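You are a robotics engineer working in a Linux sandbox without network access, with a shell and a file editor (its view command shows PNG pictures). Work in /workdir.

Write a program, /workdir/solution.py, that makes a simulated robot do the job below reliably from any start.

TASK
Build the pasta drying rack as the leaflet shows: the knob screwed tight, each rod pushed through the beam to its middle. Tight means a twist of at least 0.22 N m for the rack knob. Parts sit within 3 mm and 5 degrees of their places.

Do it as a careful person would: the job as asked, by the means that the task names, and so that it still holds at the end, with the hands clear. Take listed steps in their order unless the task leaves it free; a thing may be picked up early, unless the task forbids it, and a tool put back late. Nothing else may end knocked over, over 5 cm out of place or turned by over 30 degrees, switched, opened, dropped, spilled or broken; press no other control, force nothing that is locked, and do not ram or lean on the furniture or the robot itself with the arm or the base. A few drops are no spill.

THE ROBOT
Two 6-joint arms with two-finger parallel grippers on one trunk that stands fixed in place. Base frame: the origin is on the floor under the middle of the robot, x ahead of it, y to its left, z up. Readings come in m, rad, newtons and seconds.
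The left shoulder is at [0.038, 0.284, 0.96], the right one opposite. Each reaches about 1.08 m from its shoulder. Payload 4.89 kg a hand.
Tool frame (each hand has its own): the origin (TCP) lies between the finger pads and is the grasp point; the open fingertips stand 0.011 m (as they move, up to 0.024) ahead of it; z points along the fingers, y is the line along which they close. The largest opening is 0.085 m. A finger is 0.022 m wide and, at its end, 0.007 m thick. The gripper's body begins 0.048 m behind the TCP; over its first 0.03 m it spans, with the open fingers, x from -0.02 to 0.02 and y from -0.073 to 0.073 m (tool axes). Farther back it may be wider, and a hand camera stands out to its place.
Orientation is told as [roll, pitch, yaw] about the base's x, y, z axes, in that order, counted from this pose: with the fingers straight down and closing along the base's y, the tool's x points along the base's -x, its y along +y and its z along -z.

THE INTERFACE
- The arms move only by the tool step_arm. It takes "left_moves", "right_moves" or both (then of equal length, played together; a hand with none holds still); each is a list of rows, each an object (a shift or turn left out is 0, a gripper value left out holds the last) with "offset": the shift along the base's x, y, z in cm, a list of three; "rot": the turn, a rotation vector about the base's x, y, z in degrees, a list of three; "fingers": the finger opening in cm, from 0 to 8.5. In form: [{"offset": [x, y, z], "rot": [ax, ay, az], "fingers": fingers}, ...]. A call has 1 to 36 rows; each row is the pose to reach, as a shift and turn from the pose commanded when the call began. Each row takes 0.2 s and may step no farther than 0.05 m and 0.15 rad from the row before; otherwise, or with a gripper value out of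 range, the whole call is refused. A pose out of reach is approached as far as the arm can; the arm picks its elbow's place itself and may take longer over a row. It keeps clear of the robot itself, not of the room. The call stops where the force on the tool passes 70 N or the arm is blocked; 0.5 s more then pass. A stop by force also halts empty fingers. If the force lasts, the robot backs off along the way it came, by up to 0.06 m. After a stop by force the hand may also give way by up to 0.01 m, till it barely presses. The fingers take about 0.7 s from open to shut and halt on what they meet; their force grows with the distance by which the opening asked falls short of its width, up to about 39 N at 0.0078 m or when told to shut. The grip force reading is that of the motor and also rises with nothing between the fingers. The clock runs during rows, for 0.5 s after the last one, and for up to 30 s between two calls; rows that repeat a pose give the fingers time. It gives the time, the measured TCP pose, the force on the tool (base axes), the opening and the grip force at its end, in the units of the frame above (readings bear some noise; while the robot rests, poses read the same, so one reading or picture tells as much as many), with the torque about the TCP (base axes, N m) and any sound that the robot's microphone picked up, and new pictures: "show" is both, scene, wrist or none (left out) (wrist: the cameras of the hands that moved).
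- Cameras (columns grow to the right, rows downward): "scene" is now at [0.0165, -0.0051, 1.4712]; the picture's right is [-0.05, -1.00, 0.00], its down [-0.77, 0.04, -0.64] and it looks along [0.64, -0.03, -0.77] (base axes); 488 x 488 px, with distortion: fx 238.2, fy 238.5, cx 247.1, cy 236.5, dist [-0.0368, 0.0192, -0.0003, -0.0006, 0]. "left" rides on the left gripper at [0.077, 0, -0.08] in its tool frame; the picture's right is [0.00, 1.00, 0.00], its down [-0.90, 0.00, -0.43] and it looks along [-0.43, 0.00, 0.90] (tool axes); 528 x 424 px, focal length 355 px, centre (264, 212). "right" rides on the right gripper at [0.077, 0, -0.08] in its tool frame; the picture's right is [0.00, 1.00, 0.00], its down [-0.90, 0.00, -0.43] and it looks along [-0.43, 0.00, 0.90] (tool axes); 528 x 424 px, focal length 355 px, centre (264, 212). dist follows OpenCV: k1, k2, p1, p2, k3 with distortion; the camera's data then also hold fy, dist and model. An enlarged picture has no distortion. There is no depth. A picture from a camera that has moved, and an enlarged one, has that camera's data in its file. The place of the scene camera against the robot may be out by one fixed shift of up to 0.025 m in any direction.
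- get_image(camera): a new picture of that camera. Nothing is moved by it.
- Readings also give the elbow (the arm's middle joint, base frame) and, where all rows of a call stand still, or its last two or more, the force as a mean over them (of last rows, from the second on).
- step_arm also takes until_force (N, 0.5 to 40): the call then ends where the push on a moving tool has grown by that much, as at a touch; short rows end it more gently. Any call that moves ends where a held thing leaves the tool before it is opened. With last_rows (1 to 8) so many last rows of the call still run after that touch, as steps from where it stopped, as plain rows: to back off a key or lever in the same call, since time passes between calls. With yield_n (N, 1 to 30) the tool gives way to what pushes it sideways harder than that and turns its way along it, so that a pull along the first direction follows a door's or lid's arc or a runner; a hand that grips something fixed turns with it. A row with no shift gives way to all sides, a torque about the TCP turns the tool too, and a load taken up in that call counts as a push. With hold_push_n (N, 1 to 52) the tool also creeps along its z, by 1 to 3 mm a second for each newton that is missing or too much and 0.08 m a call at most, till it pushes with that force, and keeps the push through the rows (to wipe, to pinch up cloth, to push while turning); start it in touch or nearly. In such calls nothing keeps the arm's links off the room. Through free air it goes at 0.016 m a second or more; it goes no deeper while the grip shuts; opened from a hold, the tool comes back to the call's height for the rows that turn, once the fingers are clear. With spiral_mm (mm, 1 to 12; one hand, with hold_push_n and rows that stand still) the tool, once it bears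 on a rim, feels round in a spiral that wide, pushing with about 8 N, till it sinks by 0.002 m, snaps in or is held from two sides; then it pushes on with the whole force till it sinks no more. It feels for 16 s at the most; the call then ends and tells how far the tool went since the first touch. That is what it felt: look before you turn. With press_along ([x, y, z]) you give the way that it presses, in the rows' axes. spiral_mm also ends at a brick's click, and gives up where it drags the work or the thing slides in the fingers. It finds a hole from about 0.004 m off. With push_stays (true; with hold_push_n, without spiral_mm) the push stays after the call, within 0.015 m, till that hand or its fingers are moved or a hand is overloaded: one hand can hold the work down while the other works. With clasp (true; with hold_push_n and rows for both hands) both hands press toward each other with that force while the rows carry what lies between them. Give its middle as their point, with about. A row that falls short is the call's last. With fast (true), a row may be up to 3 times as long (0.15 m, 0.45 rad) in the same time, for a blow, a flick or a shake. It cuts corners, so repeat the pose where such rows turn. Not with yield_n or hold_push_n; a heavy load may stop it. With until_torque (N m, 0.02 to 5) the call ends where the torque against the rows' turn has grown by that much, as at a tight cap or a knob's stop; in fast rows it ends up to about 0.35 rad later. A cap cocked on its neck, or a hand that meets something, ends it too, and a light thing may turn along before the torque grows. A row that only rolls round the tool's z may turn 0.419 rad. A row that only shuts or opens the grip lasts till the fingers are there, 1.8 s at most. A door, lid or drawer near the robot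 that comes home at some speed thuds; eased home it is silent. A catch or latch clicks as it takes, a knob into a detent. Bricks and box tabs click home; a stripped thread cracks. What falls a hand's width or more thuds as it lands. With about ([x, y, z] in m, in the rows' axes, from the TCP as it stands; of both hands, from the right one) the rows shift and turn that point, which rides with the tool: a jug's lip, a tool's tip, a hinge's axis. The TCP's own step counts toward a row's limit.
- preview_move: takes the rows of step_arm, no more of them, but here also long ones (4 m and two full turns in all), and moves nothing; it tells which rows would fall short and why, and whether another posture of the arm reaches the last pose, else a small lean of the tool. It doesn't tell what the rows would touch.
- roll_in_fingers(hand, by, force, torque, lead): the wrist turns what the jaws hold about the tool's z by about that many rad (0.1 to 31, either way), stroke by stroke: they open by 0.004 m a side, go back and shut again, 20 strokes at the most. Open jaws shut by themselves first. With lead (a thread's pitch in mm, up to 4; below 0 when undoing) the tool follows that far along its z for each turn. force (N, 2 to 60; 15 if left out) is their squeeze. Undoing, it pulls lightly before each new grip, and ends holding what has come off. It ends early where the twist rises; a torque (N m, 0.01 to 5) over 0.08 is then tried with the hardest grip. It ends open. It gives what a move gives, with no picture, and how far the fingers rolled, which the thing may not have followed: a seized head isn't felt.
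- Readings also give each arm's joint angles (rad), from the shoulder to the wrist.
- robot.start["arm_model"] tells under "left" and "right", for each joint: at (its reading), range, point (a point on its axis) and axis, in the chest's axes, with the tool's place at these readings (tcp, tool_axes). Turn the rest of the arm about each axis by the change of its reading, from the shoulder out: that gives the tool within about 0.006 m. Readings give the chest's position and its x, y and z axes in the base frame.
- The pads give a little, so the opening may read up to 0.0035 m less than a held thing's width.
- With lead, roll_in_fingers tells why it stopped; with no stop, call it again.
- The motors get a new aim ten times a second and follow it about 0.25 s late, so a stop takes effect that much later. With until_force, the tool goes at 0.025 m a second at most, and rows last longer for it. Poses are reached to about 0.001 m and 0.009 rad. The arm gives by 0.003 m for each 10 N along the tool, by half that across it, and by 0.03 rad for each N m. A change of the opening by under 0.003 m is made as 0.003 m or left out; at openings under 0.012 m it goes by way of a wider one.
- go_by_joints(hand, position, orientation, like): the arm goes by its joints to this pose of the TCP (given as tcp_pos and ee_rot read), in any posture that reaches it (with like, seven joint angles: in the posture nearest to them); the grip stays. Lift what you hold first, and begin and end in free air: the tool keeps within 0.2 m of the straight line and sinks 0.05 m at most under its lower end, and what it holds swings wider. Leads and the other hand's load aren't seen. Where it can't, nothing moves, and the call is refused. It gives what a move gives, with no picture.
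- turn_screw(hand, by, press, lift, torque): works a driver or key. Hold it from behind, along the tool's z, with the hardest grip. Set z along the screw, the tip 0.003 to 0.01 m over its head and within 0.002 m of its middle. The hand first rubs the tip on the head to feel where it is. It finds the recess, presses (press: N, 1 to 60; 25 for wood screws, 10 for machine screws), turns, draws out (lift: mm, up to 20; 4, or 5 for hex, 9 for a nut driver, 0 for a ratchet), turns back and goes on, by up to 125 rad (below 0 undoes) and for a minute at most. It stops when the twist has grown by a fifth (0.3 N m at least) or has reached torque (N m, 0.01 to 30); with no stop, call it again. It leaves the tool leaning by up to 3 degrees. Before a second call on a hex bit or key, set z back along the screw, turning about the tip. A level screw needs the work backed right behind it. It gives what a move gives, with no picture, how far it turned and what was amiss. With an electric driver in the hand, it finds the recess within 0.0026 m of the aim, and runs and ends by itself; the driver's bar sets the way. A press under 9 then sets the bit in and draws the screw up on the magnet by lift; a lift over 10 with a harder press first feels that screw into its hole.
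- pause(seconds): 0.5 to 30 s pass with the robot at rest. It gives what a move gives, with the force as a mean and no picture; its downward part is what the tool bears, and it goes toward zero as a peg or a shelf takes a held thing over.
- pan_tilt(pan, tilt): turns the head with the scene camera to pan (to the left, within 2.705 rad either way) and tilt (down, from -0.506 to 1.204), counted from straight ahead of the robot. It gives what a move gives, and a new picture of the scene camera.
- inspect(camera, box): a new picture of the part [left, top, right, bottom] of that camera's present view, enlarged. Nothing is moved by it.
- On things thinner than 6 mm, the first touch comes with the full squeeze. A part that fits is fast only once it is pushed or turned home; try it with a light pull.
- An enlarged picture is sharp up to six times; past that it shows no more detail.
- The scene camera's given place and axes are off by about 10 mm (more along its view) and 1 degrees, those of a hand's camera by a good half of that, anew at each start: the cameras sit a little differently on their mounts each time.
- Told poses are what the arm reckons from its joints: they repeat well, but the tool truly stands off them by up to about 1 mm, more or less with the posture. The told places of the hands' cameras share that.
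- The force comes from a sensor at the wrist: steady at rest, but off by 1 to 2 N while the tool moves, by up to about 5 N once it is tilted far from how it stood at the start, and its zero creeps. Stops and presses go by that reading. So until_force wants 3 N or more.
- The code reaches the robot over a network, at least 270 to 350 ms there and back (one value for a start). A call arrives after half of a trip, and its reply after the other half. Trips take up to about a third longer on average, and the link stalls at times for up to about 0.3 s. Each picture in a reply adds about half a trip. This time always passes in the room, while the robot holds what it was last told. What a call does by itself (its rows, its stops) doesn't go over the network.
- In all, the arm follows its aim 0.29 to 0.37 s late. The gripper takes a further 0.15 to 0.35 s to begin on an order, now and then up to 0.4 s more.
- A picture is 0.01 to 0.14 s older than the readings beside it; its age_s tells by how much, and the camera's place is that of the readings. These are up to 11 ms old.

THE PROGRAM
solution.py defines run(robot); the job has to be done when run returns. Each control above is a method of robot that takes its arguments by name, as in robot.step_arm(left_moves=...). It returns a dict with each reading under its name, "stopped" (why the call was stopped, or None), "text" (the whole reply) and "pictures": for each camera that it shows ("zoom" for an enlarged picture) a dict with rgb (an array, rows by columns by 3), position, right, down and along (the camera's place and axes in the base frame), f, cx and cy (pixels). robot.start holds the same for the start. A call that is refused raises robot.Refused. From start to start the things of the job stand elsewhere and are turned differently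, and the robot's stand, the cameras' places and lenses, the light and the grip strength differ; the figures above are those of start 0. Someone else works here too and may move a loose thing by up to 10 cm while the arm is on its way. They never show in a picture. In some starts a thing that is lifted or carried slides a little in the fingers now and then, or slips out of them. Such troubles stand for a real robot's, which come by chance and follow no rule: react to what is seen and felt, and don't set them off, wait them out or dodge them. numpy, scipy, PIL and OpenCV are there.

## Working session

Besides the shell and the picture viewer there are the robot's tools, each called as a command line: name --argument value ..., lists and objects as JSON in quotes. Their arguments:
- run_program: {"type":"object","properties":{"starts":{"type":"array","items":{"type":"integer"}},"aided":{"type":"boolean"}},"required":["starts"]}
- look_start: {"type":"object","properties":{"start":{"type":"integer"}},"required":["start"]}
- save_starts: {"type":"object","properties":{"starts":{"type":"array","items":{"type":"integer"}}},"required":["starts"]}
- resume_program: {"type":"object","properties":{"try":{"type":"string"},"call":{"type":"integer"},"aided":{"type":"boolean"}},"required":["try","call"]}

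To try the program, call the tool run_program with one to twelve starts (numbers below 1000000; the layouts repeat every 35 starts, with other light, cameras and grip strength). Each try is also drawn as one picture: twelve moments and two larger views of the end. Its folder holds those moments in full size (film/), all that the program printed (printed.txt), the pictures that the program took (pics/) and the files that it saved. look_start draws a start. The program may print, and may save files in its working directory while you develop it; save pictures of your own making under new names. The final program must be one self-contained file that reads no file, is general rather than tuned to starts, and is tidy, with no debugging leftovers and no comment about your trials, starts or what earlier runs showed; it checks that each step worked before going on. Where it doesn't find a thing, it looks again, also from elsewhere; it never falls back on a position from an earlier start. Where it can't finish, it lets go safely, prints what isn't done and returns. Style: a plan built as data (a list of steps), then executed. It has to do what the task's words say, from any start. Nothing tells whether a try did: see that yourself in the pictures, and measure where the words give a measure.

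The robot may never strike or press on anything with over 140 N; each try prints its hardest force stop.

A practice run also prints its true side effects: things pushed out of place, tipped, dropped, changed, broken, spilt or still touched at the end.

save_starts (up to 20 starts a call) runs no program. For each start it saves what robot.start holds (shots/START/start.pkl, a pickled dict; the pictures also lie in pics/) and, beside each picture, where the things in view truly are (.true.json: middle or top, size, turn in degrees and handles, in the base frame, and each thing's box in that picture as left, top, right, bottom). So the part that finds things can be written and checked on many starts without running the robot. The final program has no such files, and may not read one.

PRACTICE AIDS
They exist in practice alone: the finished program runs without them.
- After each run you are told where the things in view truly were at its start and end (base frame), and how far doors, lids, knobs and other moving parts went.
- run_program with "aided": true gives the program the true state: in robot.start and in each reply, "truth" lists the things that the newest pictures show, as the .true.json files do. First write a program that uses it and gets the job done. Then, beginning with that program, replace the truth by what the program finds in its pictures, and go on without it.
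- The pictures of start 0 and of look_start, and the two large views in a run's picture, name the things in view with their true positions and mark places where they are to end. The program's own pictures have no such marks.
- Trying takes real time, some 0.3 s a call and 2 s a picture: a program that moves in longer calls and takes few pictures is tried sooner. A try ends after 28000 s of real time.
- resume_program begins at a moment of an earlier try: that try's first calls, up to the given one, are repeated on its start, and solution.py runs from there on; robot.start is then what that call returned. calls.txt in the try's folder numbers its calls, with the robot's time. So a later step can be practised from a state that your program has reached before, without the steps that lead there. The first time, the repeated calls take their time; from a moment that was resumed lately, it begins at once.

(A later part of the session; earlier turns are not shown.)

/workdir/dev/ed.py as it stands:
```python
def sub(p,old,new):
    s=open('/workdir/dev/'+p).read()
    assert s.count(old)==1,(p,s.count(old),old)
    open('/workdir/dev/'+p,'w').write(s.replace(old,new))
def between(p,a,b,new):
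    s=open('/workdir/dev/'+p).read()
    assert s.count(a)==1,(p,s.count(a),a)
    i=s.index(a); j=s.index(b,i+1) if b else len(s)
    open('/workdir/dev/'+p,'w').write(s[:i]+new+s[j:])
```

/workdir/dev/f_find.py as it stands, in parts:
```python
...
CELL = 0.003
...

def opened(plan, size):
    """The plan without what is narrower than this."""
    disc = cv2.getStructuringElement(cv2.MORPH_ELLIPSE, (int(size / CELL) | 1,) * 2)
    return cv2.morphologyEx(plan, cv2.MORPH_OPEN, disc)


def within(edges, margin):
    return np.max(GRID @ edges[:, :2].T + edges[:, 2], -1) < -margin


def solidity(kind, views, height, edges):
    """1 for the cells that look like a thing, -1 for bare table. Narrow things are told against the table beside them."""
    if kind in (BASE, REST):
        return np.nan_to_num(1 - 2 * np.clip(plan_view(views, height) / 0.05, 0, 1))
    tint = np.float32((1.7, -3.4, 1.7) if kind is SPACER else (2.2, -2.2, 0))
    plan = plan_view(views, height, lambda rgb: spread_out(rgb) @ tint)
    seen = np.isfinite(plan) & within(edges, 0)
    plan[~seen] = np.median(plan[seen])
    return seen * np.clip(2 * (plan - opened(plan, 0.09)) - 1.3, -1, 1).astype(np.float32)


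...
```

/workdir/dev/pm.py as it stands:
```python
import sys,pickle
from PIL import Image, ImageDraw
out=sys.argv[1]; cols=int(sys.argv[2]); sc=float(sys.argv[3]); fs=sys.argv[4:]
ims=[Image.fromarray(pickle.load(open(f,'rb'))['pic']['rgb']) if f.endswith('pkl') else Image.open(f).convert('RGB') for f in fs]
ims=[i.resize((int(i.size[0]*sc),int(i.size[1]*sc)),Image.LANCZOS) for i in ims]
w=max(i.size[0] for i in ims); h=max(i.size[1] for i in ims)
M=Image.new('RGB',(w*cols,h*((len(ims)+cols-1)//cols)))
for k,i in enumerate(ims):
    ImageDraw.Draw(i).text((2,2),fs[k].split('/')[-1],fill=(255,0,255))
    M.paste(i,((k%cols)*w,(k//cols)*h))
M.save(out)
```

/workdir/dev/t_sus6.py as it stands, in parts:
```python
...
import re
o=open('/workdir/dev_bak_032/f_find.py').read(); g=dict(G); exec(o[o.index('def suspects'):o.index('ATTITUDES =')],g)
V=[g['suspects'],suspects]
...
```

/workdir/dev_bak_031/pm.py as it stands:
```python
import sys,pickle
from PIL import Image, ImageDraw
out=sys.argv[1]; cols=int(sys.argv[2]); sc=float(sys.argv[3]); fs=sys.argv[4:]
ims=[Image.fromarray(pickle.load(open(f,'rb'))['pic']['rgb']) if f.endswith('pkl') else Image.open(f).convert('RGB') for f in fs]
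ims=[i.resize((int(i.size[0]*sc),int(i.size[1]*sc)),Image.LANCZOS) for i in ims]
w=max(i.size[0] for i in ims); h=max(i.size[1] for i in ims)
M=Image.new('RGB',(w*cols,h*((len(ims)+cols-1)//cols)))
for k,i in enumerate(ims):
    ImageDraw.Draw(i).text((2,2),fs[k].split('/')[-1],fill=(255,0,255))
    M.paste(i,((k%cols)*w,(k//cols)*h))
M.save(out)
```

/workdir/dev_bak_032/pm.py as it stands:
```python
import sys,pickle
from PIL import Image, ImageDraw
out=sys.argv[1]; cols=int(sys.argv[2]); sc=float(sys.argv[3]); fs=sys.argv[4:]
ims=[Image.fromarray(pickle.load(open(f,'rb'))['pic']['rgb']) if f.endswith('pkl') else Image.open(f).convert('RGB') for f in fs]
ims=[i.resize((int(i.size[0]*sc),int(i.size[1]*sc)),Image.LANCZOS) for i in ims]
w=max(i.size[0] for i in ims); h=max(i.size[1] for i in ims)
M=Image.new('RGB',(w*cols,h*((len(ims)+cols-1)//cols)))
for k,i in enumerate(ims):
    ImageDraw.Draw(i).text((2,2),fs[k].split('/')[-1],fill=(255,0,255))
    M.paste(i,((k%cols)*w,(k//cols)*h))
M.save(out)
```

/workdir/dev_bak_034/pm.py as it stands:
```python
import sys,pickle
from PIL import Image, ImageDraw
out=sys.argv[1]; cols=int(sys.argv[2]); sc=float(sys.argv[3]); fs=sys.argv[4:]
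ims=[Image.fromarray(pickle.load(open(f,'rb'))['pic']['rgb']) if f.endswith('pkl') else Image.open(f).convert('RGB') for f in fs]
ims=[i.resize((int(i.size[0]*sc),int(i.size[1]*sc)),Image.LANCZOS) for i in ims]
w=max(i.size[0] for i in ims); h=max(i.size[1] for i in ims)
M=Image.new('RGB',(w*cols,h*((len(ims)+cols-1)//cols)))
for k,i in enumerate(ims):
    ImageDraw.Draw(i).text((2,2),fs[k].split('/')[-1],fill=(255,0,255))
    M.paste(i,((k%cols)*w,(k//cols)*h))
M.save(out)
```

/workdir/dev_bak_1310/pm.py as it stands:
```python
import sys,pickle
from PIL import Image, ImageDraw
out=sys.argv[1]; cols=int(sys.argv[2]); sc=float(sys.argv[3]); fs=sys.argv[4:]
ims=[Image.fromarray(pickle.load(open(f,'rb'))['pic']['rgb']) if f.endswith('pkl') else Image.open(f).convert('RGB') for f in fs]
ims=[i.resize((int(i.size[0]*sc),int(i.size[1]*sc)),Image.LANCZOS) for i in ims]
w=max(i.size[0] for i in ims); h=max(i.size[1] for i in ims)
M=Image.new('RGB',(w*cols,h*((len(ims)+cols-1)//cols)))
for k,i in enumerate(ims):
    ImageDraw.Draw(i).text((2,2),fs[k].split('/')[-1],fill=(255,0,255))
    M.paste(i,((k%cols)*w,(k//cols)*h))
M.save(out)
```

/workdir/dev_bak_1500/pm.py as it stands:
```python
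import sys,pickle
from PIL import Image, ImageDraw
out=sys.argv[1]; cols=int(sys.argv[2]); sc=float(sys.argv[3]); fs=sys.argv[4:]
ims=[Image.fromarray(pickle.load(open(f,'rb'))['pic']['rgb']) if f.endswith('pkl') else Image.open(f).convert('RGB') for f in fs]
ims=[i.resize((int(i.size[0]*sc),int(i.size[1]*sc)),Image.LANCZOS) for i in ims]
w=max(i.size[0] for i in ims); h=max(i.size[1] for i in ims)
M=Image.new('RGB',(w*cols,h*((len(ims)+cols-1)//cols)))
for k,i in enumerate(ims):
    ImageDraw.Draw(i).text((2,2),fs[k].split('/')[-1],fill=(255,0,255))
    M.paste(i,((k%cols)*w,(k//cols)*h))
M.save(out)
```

View /workdir/pics/m.png

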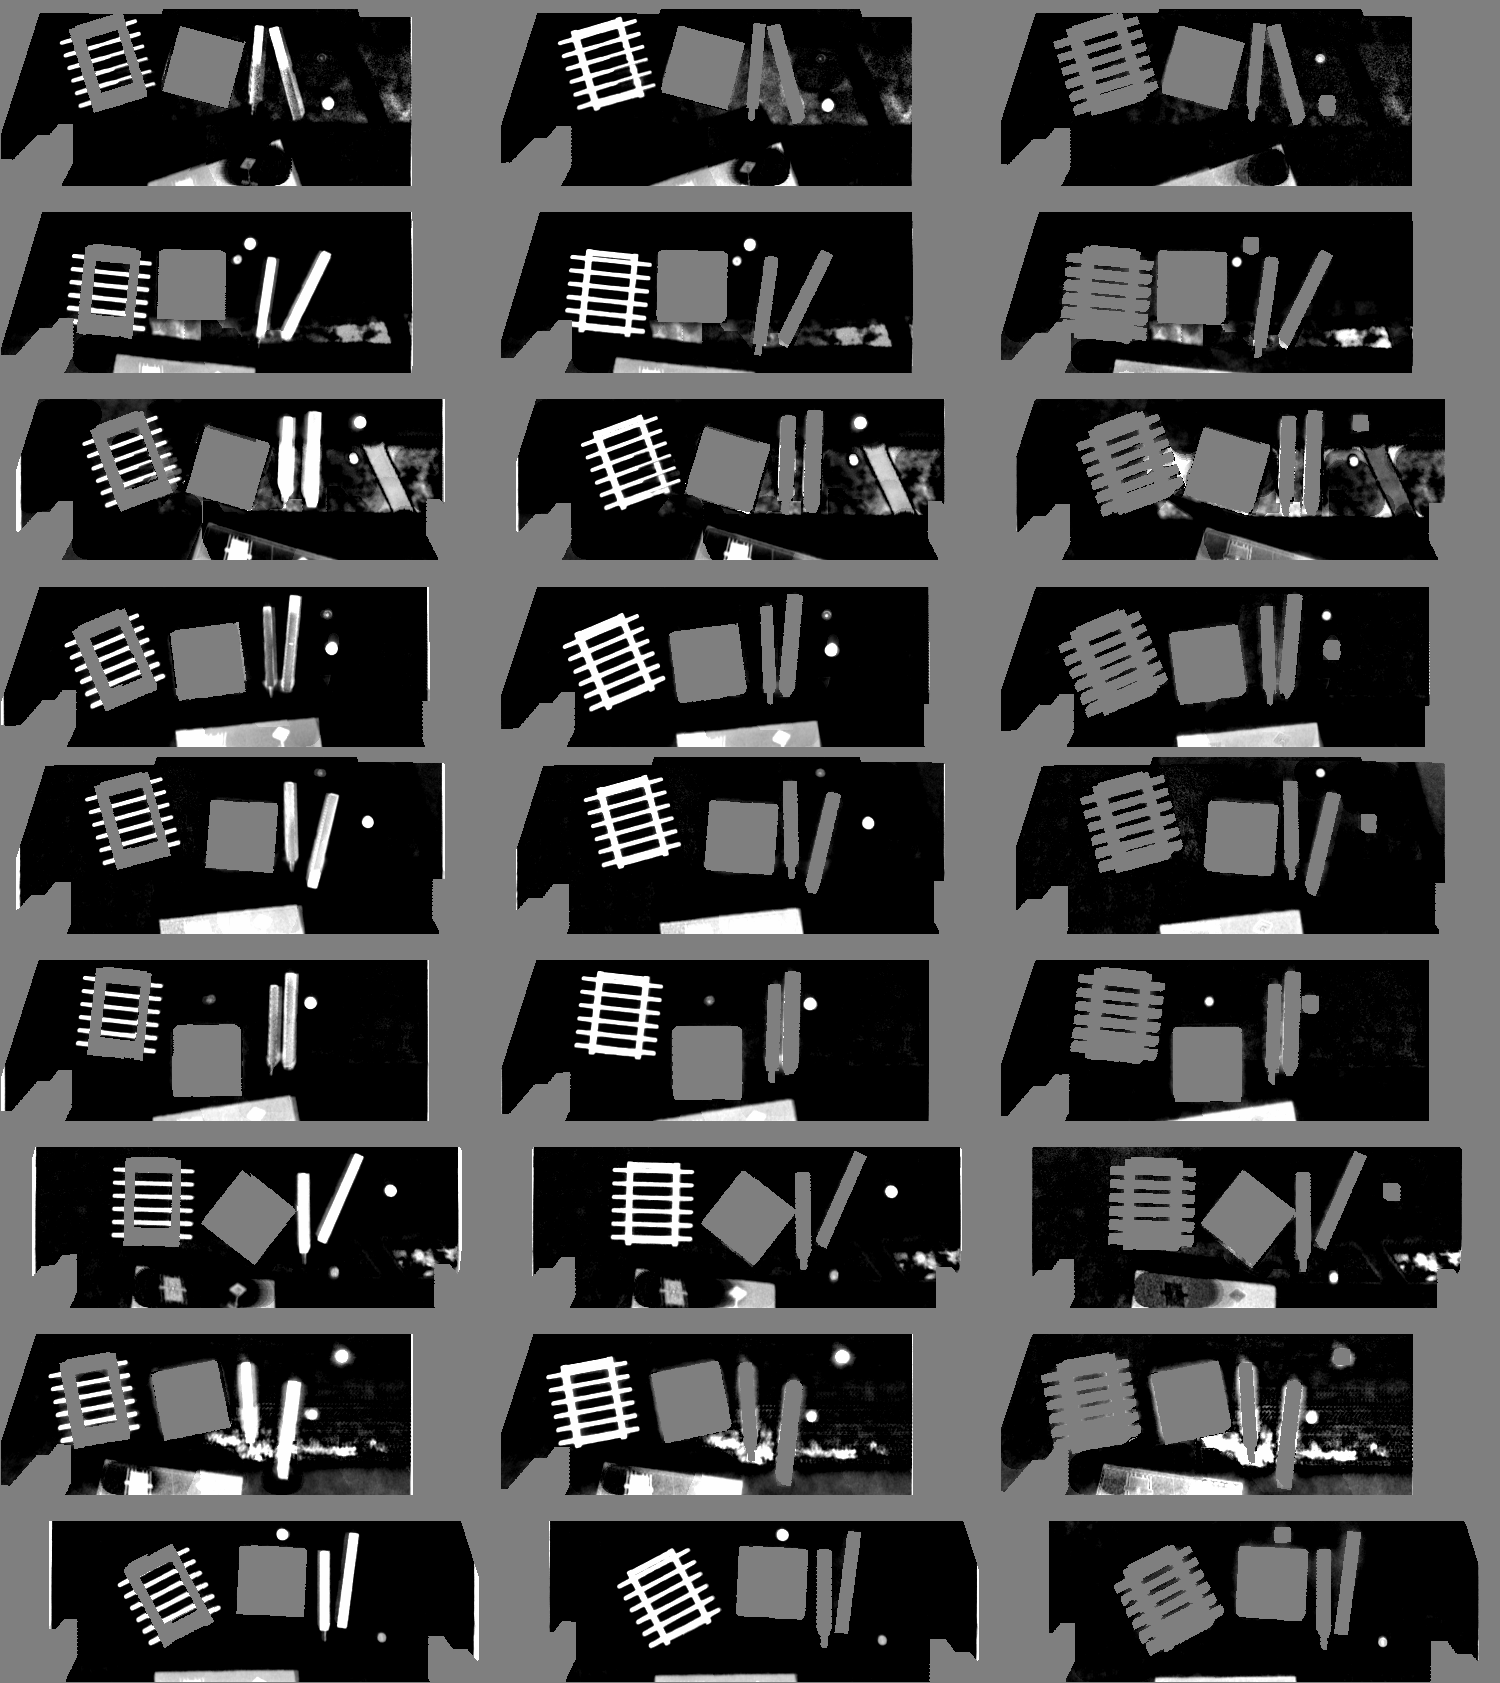

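```bash
cd /workdir/dev; export OMP_NUM_THREADS=1 OPENBLAS_NUM_THREADS=1; cat > /tmp/e7.py <<'E'
import sys; sys.path.insert(0,'/workdir/dev')
from ed import *
between('f_find.py','def opened(','def within(','''def opened(plan, size):
    """The plan without what is narrower than this; what reaches its border goes on beyond."""
    cells = int(size / CELL) | 1
    disc = cv2.getStructuringElement(cv2.MORPH_ELLIPSE, (cells, cells))
    return cv2.morphologyEx(np.pad(plan, cells, "edge"), cv2.MORPH_OPEN, disc)[cells:-cells, cells:-cells]


''')
sub('f_find.py','''    seen = np.isfinite(plan) & within(edges, 0)
    plan[~seen] = np.median(plan[seen])
''','''    seen = np.isfinite(plan) & within(edges, -0.001)
    table = np.median(plan[seen])
    plan = np.where(seen, np.maximum(plan, table - 0.4), table)
''')
E
python /tmp/e7.py; python t_first3.py 214 209 132 71 25 45; (python t_first3.py > /tmp/first3.txt 2>&1 &) ; cat x_far.py | head -90; cat t_far2.py; grep -n "def hand_pose" -A12 *.py | head -30; grep -n "def hand_balls" -B12 -A22 d_arm.py c_parts.py | cut -c1-170
```

```text
214 beam 0.60/0.96|0.43/0.60  post 0.74/0.94|0.00/0.00  rod 0.62/0.92|0.58/0.60  knob 0.90/0.93|0.39/0.67  spac 0.78/0.91|0.39/0.82
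209 beam 0.75/0.91|0.00/0.00  post 0.86/0.97|0.00/0.00  rod 0.66/0.83|0.60/0.69  knob 0.96/0.98|0.00/0.00  spac 0.94/0.86|0.00/0.00
132 beam 0.61/0.93|0.00/0.00  post 0.69/0.93|0.00/0.00  rod 0.64/0.91|0.61/0.68  knob 0.96/0.96|0.48/0.69  spac 0.81/0.85|0.00/0.00
71 beam 0.62/0.94|0.41/0.54  post 0.46/0.89|0.00/0.00  rod 0.63/0.97|0.54/0.62  knob 0.93/0.94|0.55/0.71  spac 0.91/0.96|0.38/0.57
25 beam 0.53/0.60|0.00/0.00 !!  post 0.52/0.99|0.00/0.00  rod 0.59/0.95|0.53/0.59  knob 0.74/0.97|0.67/0.62  spac 0.96/0.98|0.00/0.00
45 beam 0.86/0.99|0.53/0.56  post 0.87/0.98|0.60/0.53  rod 0.66/0.87|0.53/0.52  knob 0.97/0.89|0.57/0.59  spac 0.90/0.89|0.00/0.00


# ---- dev: experiments on the fingertip pinch and on the ring on its edge
def run(robot):
    key = int(abs(robot.start['left_tcp_pos'][0] * 1e4 + robot.start['right_tcp_pos'][1] * 1e5))
    rng = np.random.default_rng(key)
    bench = Bench(robot)
    for step in PLAN[1:6]:
        if not attempt(robot, bench, step): return
    bench.rack = bench.lying(BASE)[0].pose @ inv(BASE_SEAT.pose)
    def guarded(title, f, *a):
        try:
            f(*a); return True
        except (Trouble, robot.Refused) as t:
            print(title, 'TROUBLE', t)
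        except Exception as e:
            import traceback; print(title, traceback.format_exc())
        for k in (0, 3, 4): attempt(robot, bench, PLAN[k])
        return False
    def desc(p):
        T = p.thing.pose @ p.spin @ p.grasp.tool
        return '%s roll %d tilt %d at %s open %d off %d' % (p.side, round(np.degrees(np.arcsin(T[2, 1]))), np.degrees(np.arccos(-T[2, 2])), np.round(T[:2, 3], 3), 1000 * p.grasp.opening, 1000 * p.grasp.tool[0, 3])
    def low_rod():
        return min(bench.lying(ROD), key=lambda t: t.pose[2, 3] + 0.01 * t.pose[0, 3])
    def down():
        t = low_rod(); spots, costs = free_spots(bench, ROD, t, t.pose[:3, 3])
        costs = costs + 10 * np.abs(spots[:, 0, 0]) + 30 * np.maximum(0.72 - spots[:, 0, 3], 0)
        carry(bench, plan_carry(bench, t, spots, costs))
    rolls, usual = ROLLS[ROD], TO_CARRY[ROD]
    def pinch(roll, lean, off):
        t = low_rod()
        ROLLS[ROD] = [roll, -roll]
        TO_CARRY[ROD] = grasps(ROD, 0 * X, [(f, PINCHING) for f in (-0.002, 0, 0.002)], [lean, -lean] if lean < 29 else [lean], offsets=(off, -off))
        goals = np.array([t.pose @ turn(Z, y) for y in (0, 180)])
        p = plan_carry(bench, t, goals, np.zeros(2))
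        ROLLS[ROD], TO_CARRY[ROD] = rolls, usual
        if not p: print('pinch', roll, lean, off, 'no plan'); return
        print('pinch', roll, lean, off, desc(p))
        if take(bench, p):
            h = bench.hands[p.side]; print('   held', round(h.opening, 4), P6(p.grasp.tool @ h.grip))
            h.glide(shift(-0.08, 0, 0.05) @ h.target); put(bench, p.side, p.goal, 0.024); print('   OK')
        else: print('   not taken')
    def far():
        t = max(bench.lying(ROD), key=lambda t: t.pose[0, 3]); (rest,) = bench.lying(REST)
        x = max(corners(rest.blocks())[:, 0].max() + 0.025, rng.uniform(1.04, 1.075))
        if x > 1.085: print('far: no room'); return
        place = shift(x, rest.pose[1, 3], bench.top + ROD_RADIUS + 0.004) @ turn(Z, 90 + rng.uniform(-4, 4))
        bench.back = x + 0.04
        goals = np.array([place @ turn(Z, y) @ turn(X, r) for y in (0, 180) for r in range(-40, 41, 5)])
        TO_CARRY[ROD] = usual[:5]
        p = plan_carry(bench, t, goals, np.abs(goals[:, 2, 1]))
        TO_CARRY[ROD] = usual
        if not p: print('far: no plan'); return
        carry(bench, p); bench.loose.pop(); bench.back = FAR + 0.04
        survey(bench)
        t = max(bench.lying(ROD), key=lambda t: t.pose[0, 3]); print('far rod at', np.round(t.pose[:3, 3], 3), round(heading(t.pose[:, 0])))
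        for _ in range(2):
            p = plan_rehouse(bench, t)
            if not p: print('   no way'); return
            print('   ', desc(p))
            if take(bench, p):
                h = bench.hands[p.side]; print('   held', round(h.opening, 4), P6(p.grasp.tool @ h.grip))
                put(bench, p.side, p.goal, p.grasp.opening); print('   OK'); return
    def edge():
        (t,) = bench.lying(SPACER); spots, costs = free_spots(bench, SPACER, t, t.pose[:3, 3] + np.r_[rng.uniform(-0.1, 0.1, 2), 0])
        goals = np.vstack([spots @ tipped(SPACER, d) for d in (90, -90)])
        p = plan_carry(bench, t, goals, np.tile(costs, 2) + rng.uniform(0, 3, len(goals)))
        if not p: print('edge: no plan'); return
        carry(bench, p); survey(bench)
        (t,) = bench.lying(SPACER); print('ring at', np.round(t.pose[:3, 3], 3), np.round(t.pose[:3, 2], 2))
        for k in range(4):
            if tidy(bench): print('   flat after', k); return
        print('   NOT flat')
    mode = key % 3
    print('mode', mode)
    if mode < 2:
        guarded('far', far)
        guarded('down', down)
        for roll in rng.permutation([20, 25, 30, 35])[:4]:
            guarded('pinch', pinch, int(roll), int(rng.choice([0, 0, 15, 30, 45])), float(rng.choice([0, 0.1])))
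    else:
        guarded('edge', edge)
        TO_RIGHT[SPACER] = all_round(SPACER, SPACER_TOP / 2, 0.005)
        guarded('edge', edge)
    park(bench)
from vl import *
b=bench_at(sorted(glob.glob('/workdir/runs/027_start70/ck*.pkl'))[-1].split('runs/')[1])
b.built=SEATS[:-1]; print(b.rack[:3,3],heading(b.rack[:,0]))
rest=Thing(REST,shift(0.879,-0.303,b.top)@turn(Z,92))
def desc(p):
    T=p.thing.pose@p.spin@p.grasp.tool
    return '%s cost %.1f roll %d tilt %d at %s open %d low %.1f -> %s %d'%(p.side,p.cost,np.degrees(np.arcsin(T[2,1])),np.degrees(np.arccos(-T[2,2])),np.round(T[:2,3],2),1000*p.grasp.opening,1000*(apply(T,[[0,s*0.0118,fingertip(0.01)] for s in(1,-1)])[:,2].min()-b.top),np.round(p.goal[:2,3],2),heading(p.goal[:,0]))
for x,y,h in ((1.082,-0.288,80),(1.04,-0.3,90),(1.06,-0.3,90),(1.08,-0.3,90),(1.10,-0.3,90),(1.08,-0.45,100),(1.06,-0.15,90),(1.0,-0.55,90)):
    t=Thing(ROD,shift(x,y,b.top+0.005)@turn(Z,h)); b.loose=[rest]; b.back=1.06; b.note(t); t0=time.time()
    p=plan_rehouse(b,t); print(x,y,h,p and desc(p),'%.0fs'%(time.time()-t0),flush=True)
a_geom.py:67:def hand_pose(at, yaw=0.0, pitch=0.0, roll=0.0):
a_geom.py-68-    """Fingers down at a point; a pitch below zero points them ahead, along the yaw."""
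a_geom.py-69-    return pose(at) @ turn(Z, yaw) @ turn(Y, pitch) @ turn(X, roll) @ DOWN
c_parts.py-166-        return np.vstack(out)
c_parts.py-167-    return outline
c_parts.py-168-
c_parts.py-169-
c_parts.py-170-def finger_screens(opening):
c_parts.py-171-    """Blocks that cover the fingers in a picture."""
c_parts.py-172-    tip, inner = fingertip(opening), opening / 2 - 0.0006
c_parts.py-173-    return [block((-x, side * inner, back), (x, side * (inner + thick), front)) for side in (1, -1)
c_parts.py-174-            for x, thick, back, front in ((0.0118, 0.0085, -0.03, tip + 0.0008), (0.009, 0.018, -0.04, tip - 0.005),
c_parts.py-175-                                          (0.021, 0.04, -0.07, tip - 0.036))]
c_parts.py-176-
c_parts.py-177-
c_parts.py:178:def hand_balls(opening):
c_parts.py-179-    """Centres and radii of balls that fill the hand, in the tool frame."""
c_parts.py-180-    tip, half = fingertip(opening), opening / 2
c_parts.py-181-    balls = [(0, 0, -0.075, 0.027), (0, 0, -0.11, 0.042), (0, 0, -0.15, 0.042), (0, 0, -0.19, 0.046),
c_parts.py-182-             (0, 0, -0.242, 0.062), (0.077, 0, -0.09, 0.03), (0.045, 0, -0.11, 0.025)]
c_parts.py-183-    for side in (1, -1):
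c_parts.py-184-        balls += [(x, side * (half + 0.0035), tip - back, 0.0035) for x in (-0.007, 0, 0.007) for back in (0.004, 0.01)]
c_parts.py-185-        balls += [(x, side * (half + 0.007), tip - 0.021, 0.007) for x in (-0.005, 0.005)]
c_parts.py-186-        balls += [(0, side * (half + 0.011), tip - 0.04, 0.013), (0, side * (half / 2 + 0.032), -0.062, 0.021)]
c_parts.py-187-    return np.array(balls)
c_parts.py-188-
c_parts.py-189-
c_parts.py-190-def carried(frames, balls):
c_parts.py-191-    """The balls at each of these poses."""
c_parts.py-192-    centres = np.einsum("...ij,bj->...bi", frames[..., :3, :3], balls[:, :3]) + frames[..., None, :3, 3]
c_parts.py-193-    return np.concatenate([centres, np.broadcast_to(balls[:, 3:], centres.shape[:-1] + (1,))], -1)
c_parts.py-194-
c_parts.py-195-
c_parts.py-196-def clearance(balls, blocks):
c_parts.py-197-    """The least distance between any of the balls and any of the blocks."""
c_parts.py-198-    least = np.full(balls.shape[:-2], np.inf)
c_parts.py-199-    for frame, half in blocks:
c_parts.py-200-        out = np.abs((balls[..., :3] - frame[:3, 3]) @ frame[:3, :3]) - half
```

View /workdir/pics/m.png

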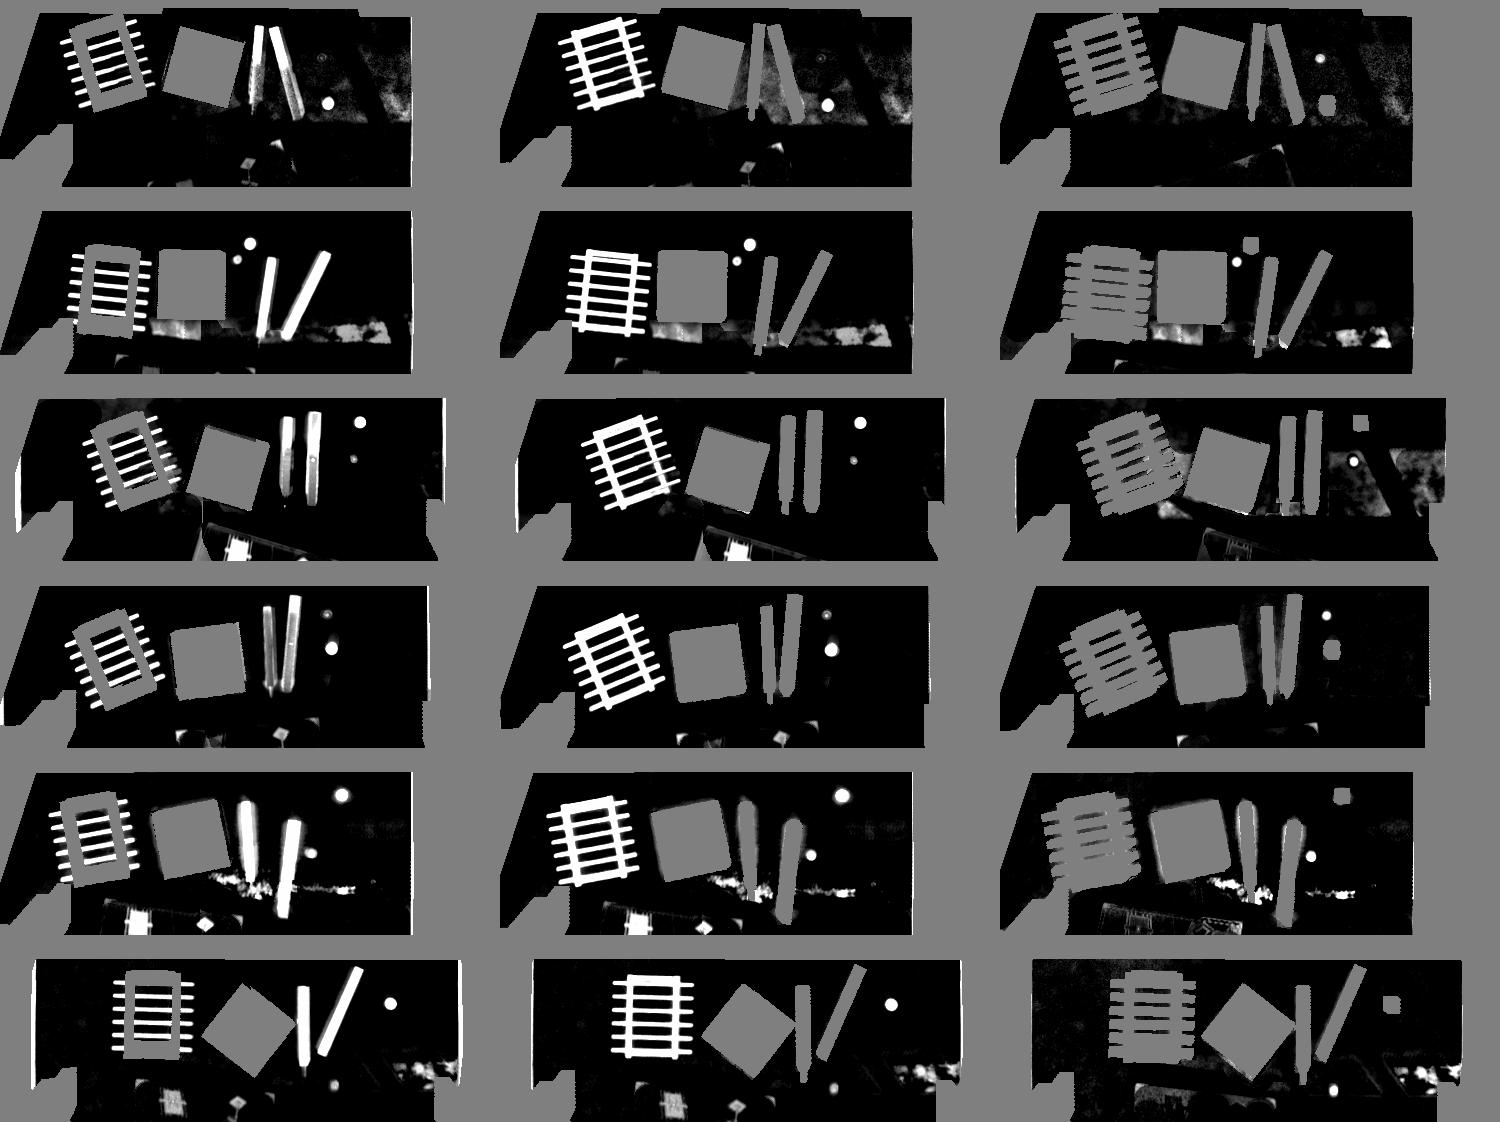

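```bash
cd /workdir/dev; export OMP_NUM_THREADS=1 OPENBLAS_NUM_THREADS=1; R=../runs/034_start168/pics; ls $R | grep png | sed 's/.png//' | tail -42 | tr '\n' ' '; python pm.py /workdir/pics/m2.png 4 0.72 $(ls $R/*.png | tail -34 | head -12); grep -n "def fingertip" -A5 c_parts.py; grep -n "^ROD_RADIUS\|^RAIL_TOP\|^BEAM_\|^POST_\|^PLATE" c_parts.py; cat d_arm.py | sed -n 1,75p; cat /tmp/first3.txt | grep -c .
```

```text
462_zoom 468_right 470_right 477_left 483_zoom 488_right 491_right 493_right 494_zoom 501_right 503_right 505_right 506_zoom 514_right 516_right 518_right 519_zoom 535_right 543_right 545_zoom 550_right 559_right 562_left 564_left 567_right 569_right 572_right 575_right 578_left 580_left 583_right 586_left 588_left 591_right 594_left 596_left 600_right 603_left 605_left 608_right 611_left 613_left 143:def fingertip(opening):
144-    """How far the fingertips stand ahead of the TCP; they swing on an arc as they close."""
145-    return np.sqrt(0.05643 ** 2 - (opening / 2 - 0.00595) ** 2) - 0.0316
146-
147-
148-def pad_outline(opening):
7:PLATE_HALF, PLATE_TOP, BOSS_HALF, BOSS_TOP, SOCKET_HALF, SOCKET_FLOOR = 0.095, 0.020, 0.032, 0.036, 0.0124, 0.006
8:POST_HALF, POST_TOP, STUD_TOP, STUD_RADIUS = 0.012, 0.235, 0.277, 0.003
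9:BEAM_HALF, BEAM_SIDE, BEAM_TOP, NOTCH_HALF, NOTCH_DEPTH = 0.14, 0.013, 0.030, 0.0123, 0.006
14:ROD_RADIUS, ROD_HALF, BAND_HALF, ROD_CHAMFER, ROD_FLAT = 0.005, 0.1201, 0.013, 0.0025, 0.0034


PINCH = shift(z=0.015)   # where the pads bear on a thing, in the tool's frame


def find_grip(kind, grip, views):
    """How a held thing has moved from this pose in the tool's frame, sliding between the pads or swinging on them."""
    def sought(swing):
        return track(moved(kind.outline, grip), views, PINCH @ turn(Y, swing) @ inv(PINCH),
                     (0.002, 0.0003, 0.002, 0.3, 2, 0.3), 0.002, slides, [view.tool for view in views])

    def merit(fitted):
        return fitted.quality * min(1, fitted.count / max(1, first.count)) ** 0.5 - 0.1 * (fitted is not first)

    slides = lattice((0.012, 0.0015), None, (0.012, 0.0015), None, (12, 1.5), (2, 2) if kind is ROD else None)
    best = first = sought(0)
    for swing in (18, -18, 36, -36, 54, -54, 72, -72, 90, -90):
        if best.quality > 0.8:
            break
        other = sought(swing)
        if other.count > 30:
            best = max(best, other, key=merit)
    return best


# ---------------------------------------------------------------- the arms

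def spun(vectors, axis, angles):
    """Vectors turned about an axis, each by its angle."""
    cos, sin = np.cos(angles)[..., None], np.sin(angles)[..., None]
    return vectors * cos + np.cross(axis, vectors) * sin + axis * (vectors @ axis)[..., None] * (1 - cos)


def angle_about(axis, a, b):
    return np.arctan2(np.cross(a, b) @ axis, np.sum(a * b, -1) - (a @ axis) * (b @ axis))


class Arm:
    """The joints of one arm: from angles to poses, and back in the posture in which it starts."""

    def __init__(self, model, chest):
        self.joints = [k for k, axis in enumerate(model["axis"]) if norm(axis) > 0.5]
        self.zero, limits, points, axes = (np.array(model[key])[self.joints]
                                           for key in ("at", "range", "point", "axis"))
        self.low, self.high = (limits + (0.04, -0.04)).T
        self.low[2], self.low[4], self.high[4] = 0.17, 0.27, np.pi - 0.27
        self.points, self.axes = points + chest, axes / norm(axes, axis=1)[:, None]
        self.tool = pose(model["tcp"] + np.array(chest), np.array(model["tool_axes"]).T)
        p, a = self.points, self.axes
        self.wrist = p[5] + (p[4] - p[5]) @ a[5] * a[5]
        links = [(2, p[2], p[3], 8), (3, p[3], p[4] + 0.1 * (p[4] - p[3]), 3), (4, p[4], self.wrist, 3)]
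        self.links = [(k, np.pad(np.linspace(start, end, count), ((0, 0), (0, 1)), constant_values=0.058))
                      for k, start, end, count in links]

    def follow(self, angles):
        """The tool's poses at these rows of joint angles, and balls that fill the forearm and the wrist."""
        frames = [np.eye(4)]
        for point, axis, change in zip(self.points, self.axes, (angles - self.zero).T):
            joint = np.tile(np.eye(4), (len(angles), 1, 1))
            joint[:, :3, :3] = Rotation.from_rotvec(change[:, None] * axis).as_matrix()
            joint[:, :3, 3] = point - joint[:, :3, :3] @ point
            frames.append(frames[-1] @ joint)
        return frames[-1] @ self.tool, np.concatenate([carried(frames[k + 1], balls) for k, balls in self.links], 1)

    def solve(self, tools):
        """Joint angles for each of the tool's poses, and whether the arm reaches it."""
        p, a = self.points, self.axes
        up, across = a[0], a[1]
        change = np.asarray(tools) @ inv(self.tool)
        wrist = change[:, :3, :3] @ self.wrist + change[:, :3, 3] - p[0]
        aside = across @ (self.wrist - p[0]) / norm(np.cross(wrist, up), axis=1)
        side = np.sign(angle_about(up, self.wrist - p[0], across))
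        first = angle_about(up, across, wrist) + side * np.arccos(np.clip(aside, -1, 1))
        wrist, last_axis, mark = (spun(v, up, -first)
                                  for v in (wrist, change[:, :3, :3] @ a[5], change[:, :3, :3] @ a[4]))
13
```

View /workdir/pics/m2.png

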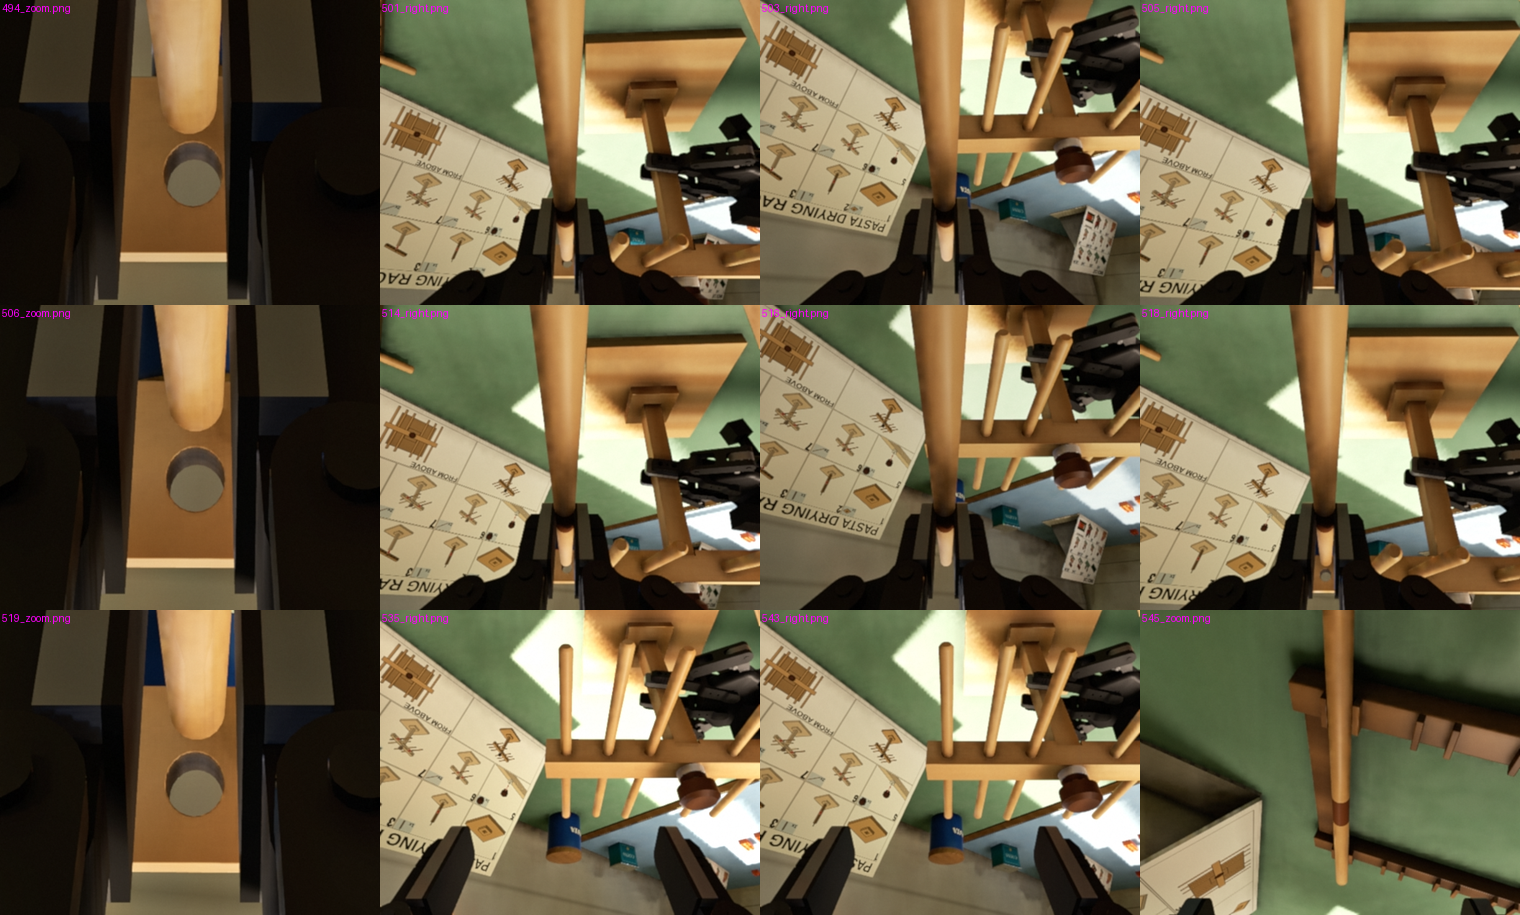

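```bash
cd /workdir/dev; export OMP_NUM_THREADS=1 OPENBLAS_NUM_THREADS=1; R=../runs/034_start168/pics; python pm.py /workdir/pics/m2.png 3 0.9 $(for n in 483_zoom 488_right 550_right 559_right 569_right 572_right; do echo $R/$n.png; done); cat /tmp/first3.txt | grep -c .
```

```text
16
```

View /workdir/pics/m2.png

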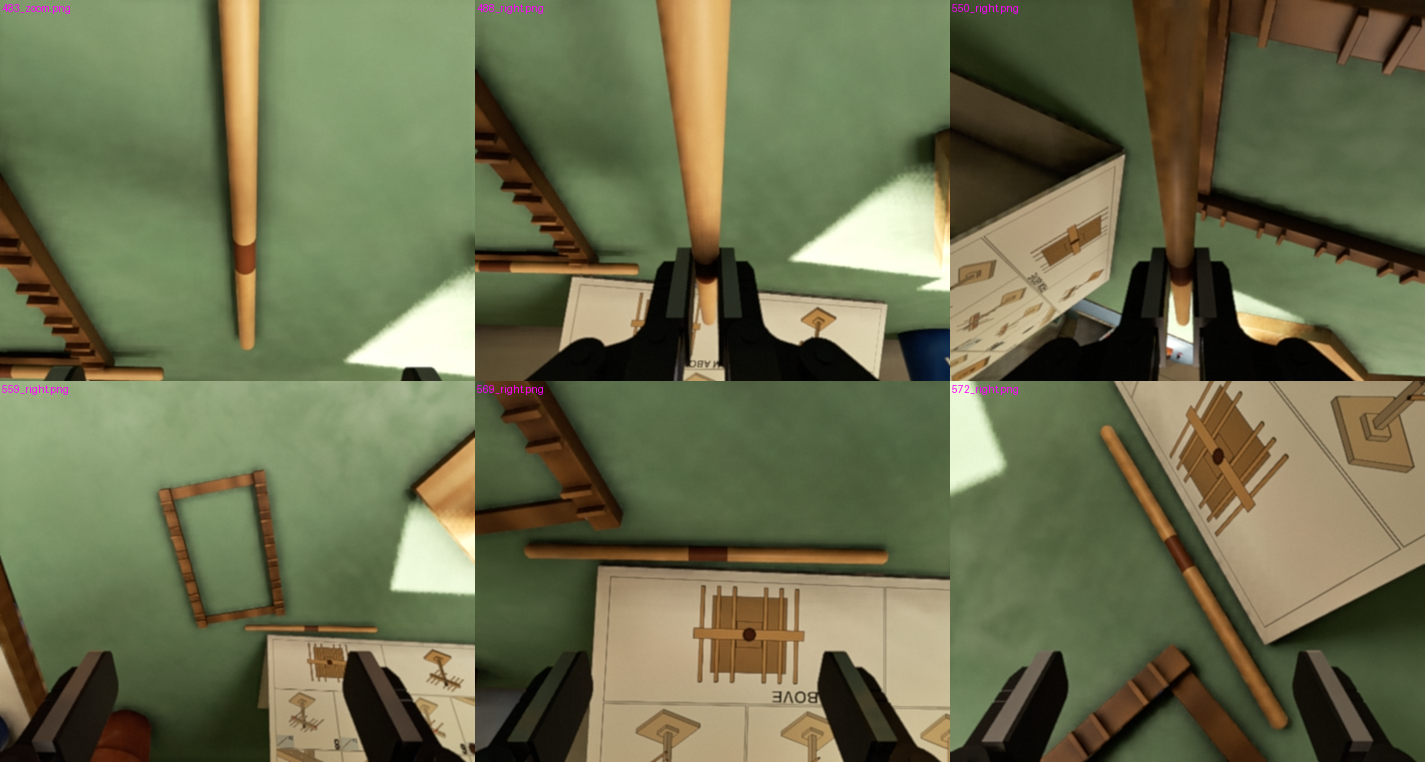

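```bash
cd /workdir/dev; wc -l /tmp/first3.txt; grep '!!' /tmp/first3.txt; pgrep -af python; wc -l *_*.py | head -20
```

```text
36 /tmp/first3.txt
25 beam 0.53/0.60|0.00/0.00 !!  post 0.52/0.99|0.00/0.00  rod 0.59/0.95|0.53/0.59  knob 0.74/0.97|0.67/0.62  spac 0.96/0.98|0.00/0.00
    69 a_geom.py
   228 b_vision.py
   281 c_parts.py
   114 d_arm.py
   235 e_hand.py
   204 f_find.py
   399 g_bench.py
   647 h_steps.py
    17 t_107.py
    14 t_138.py
    16 t_214.py
    29 t_cal.py
    15 t_cmp.py
    37 t_col.py
    19 t_d1.py
    15 t_d2.py
    25 t_d3.py
    24 t_d4.py
    58 t_dims.py
     6 t_dryx.py
```

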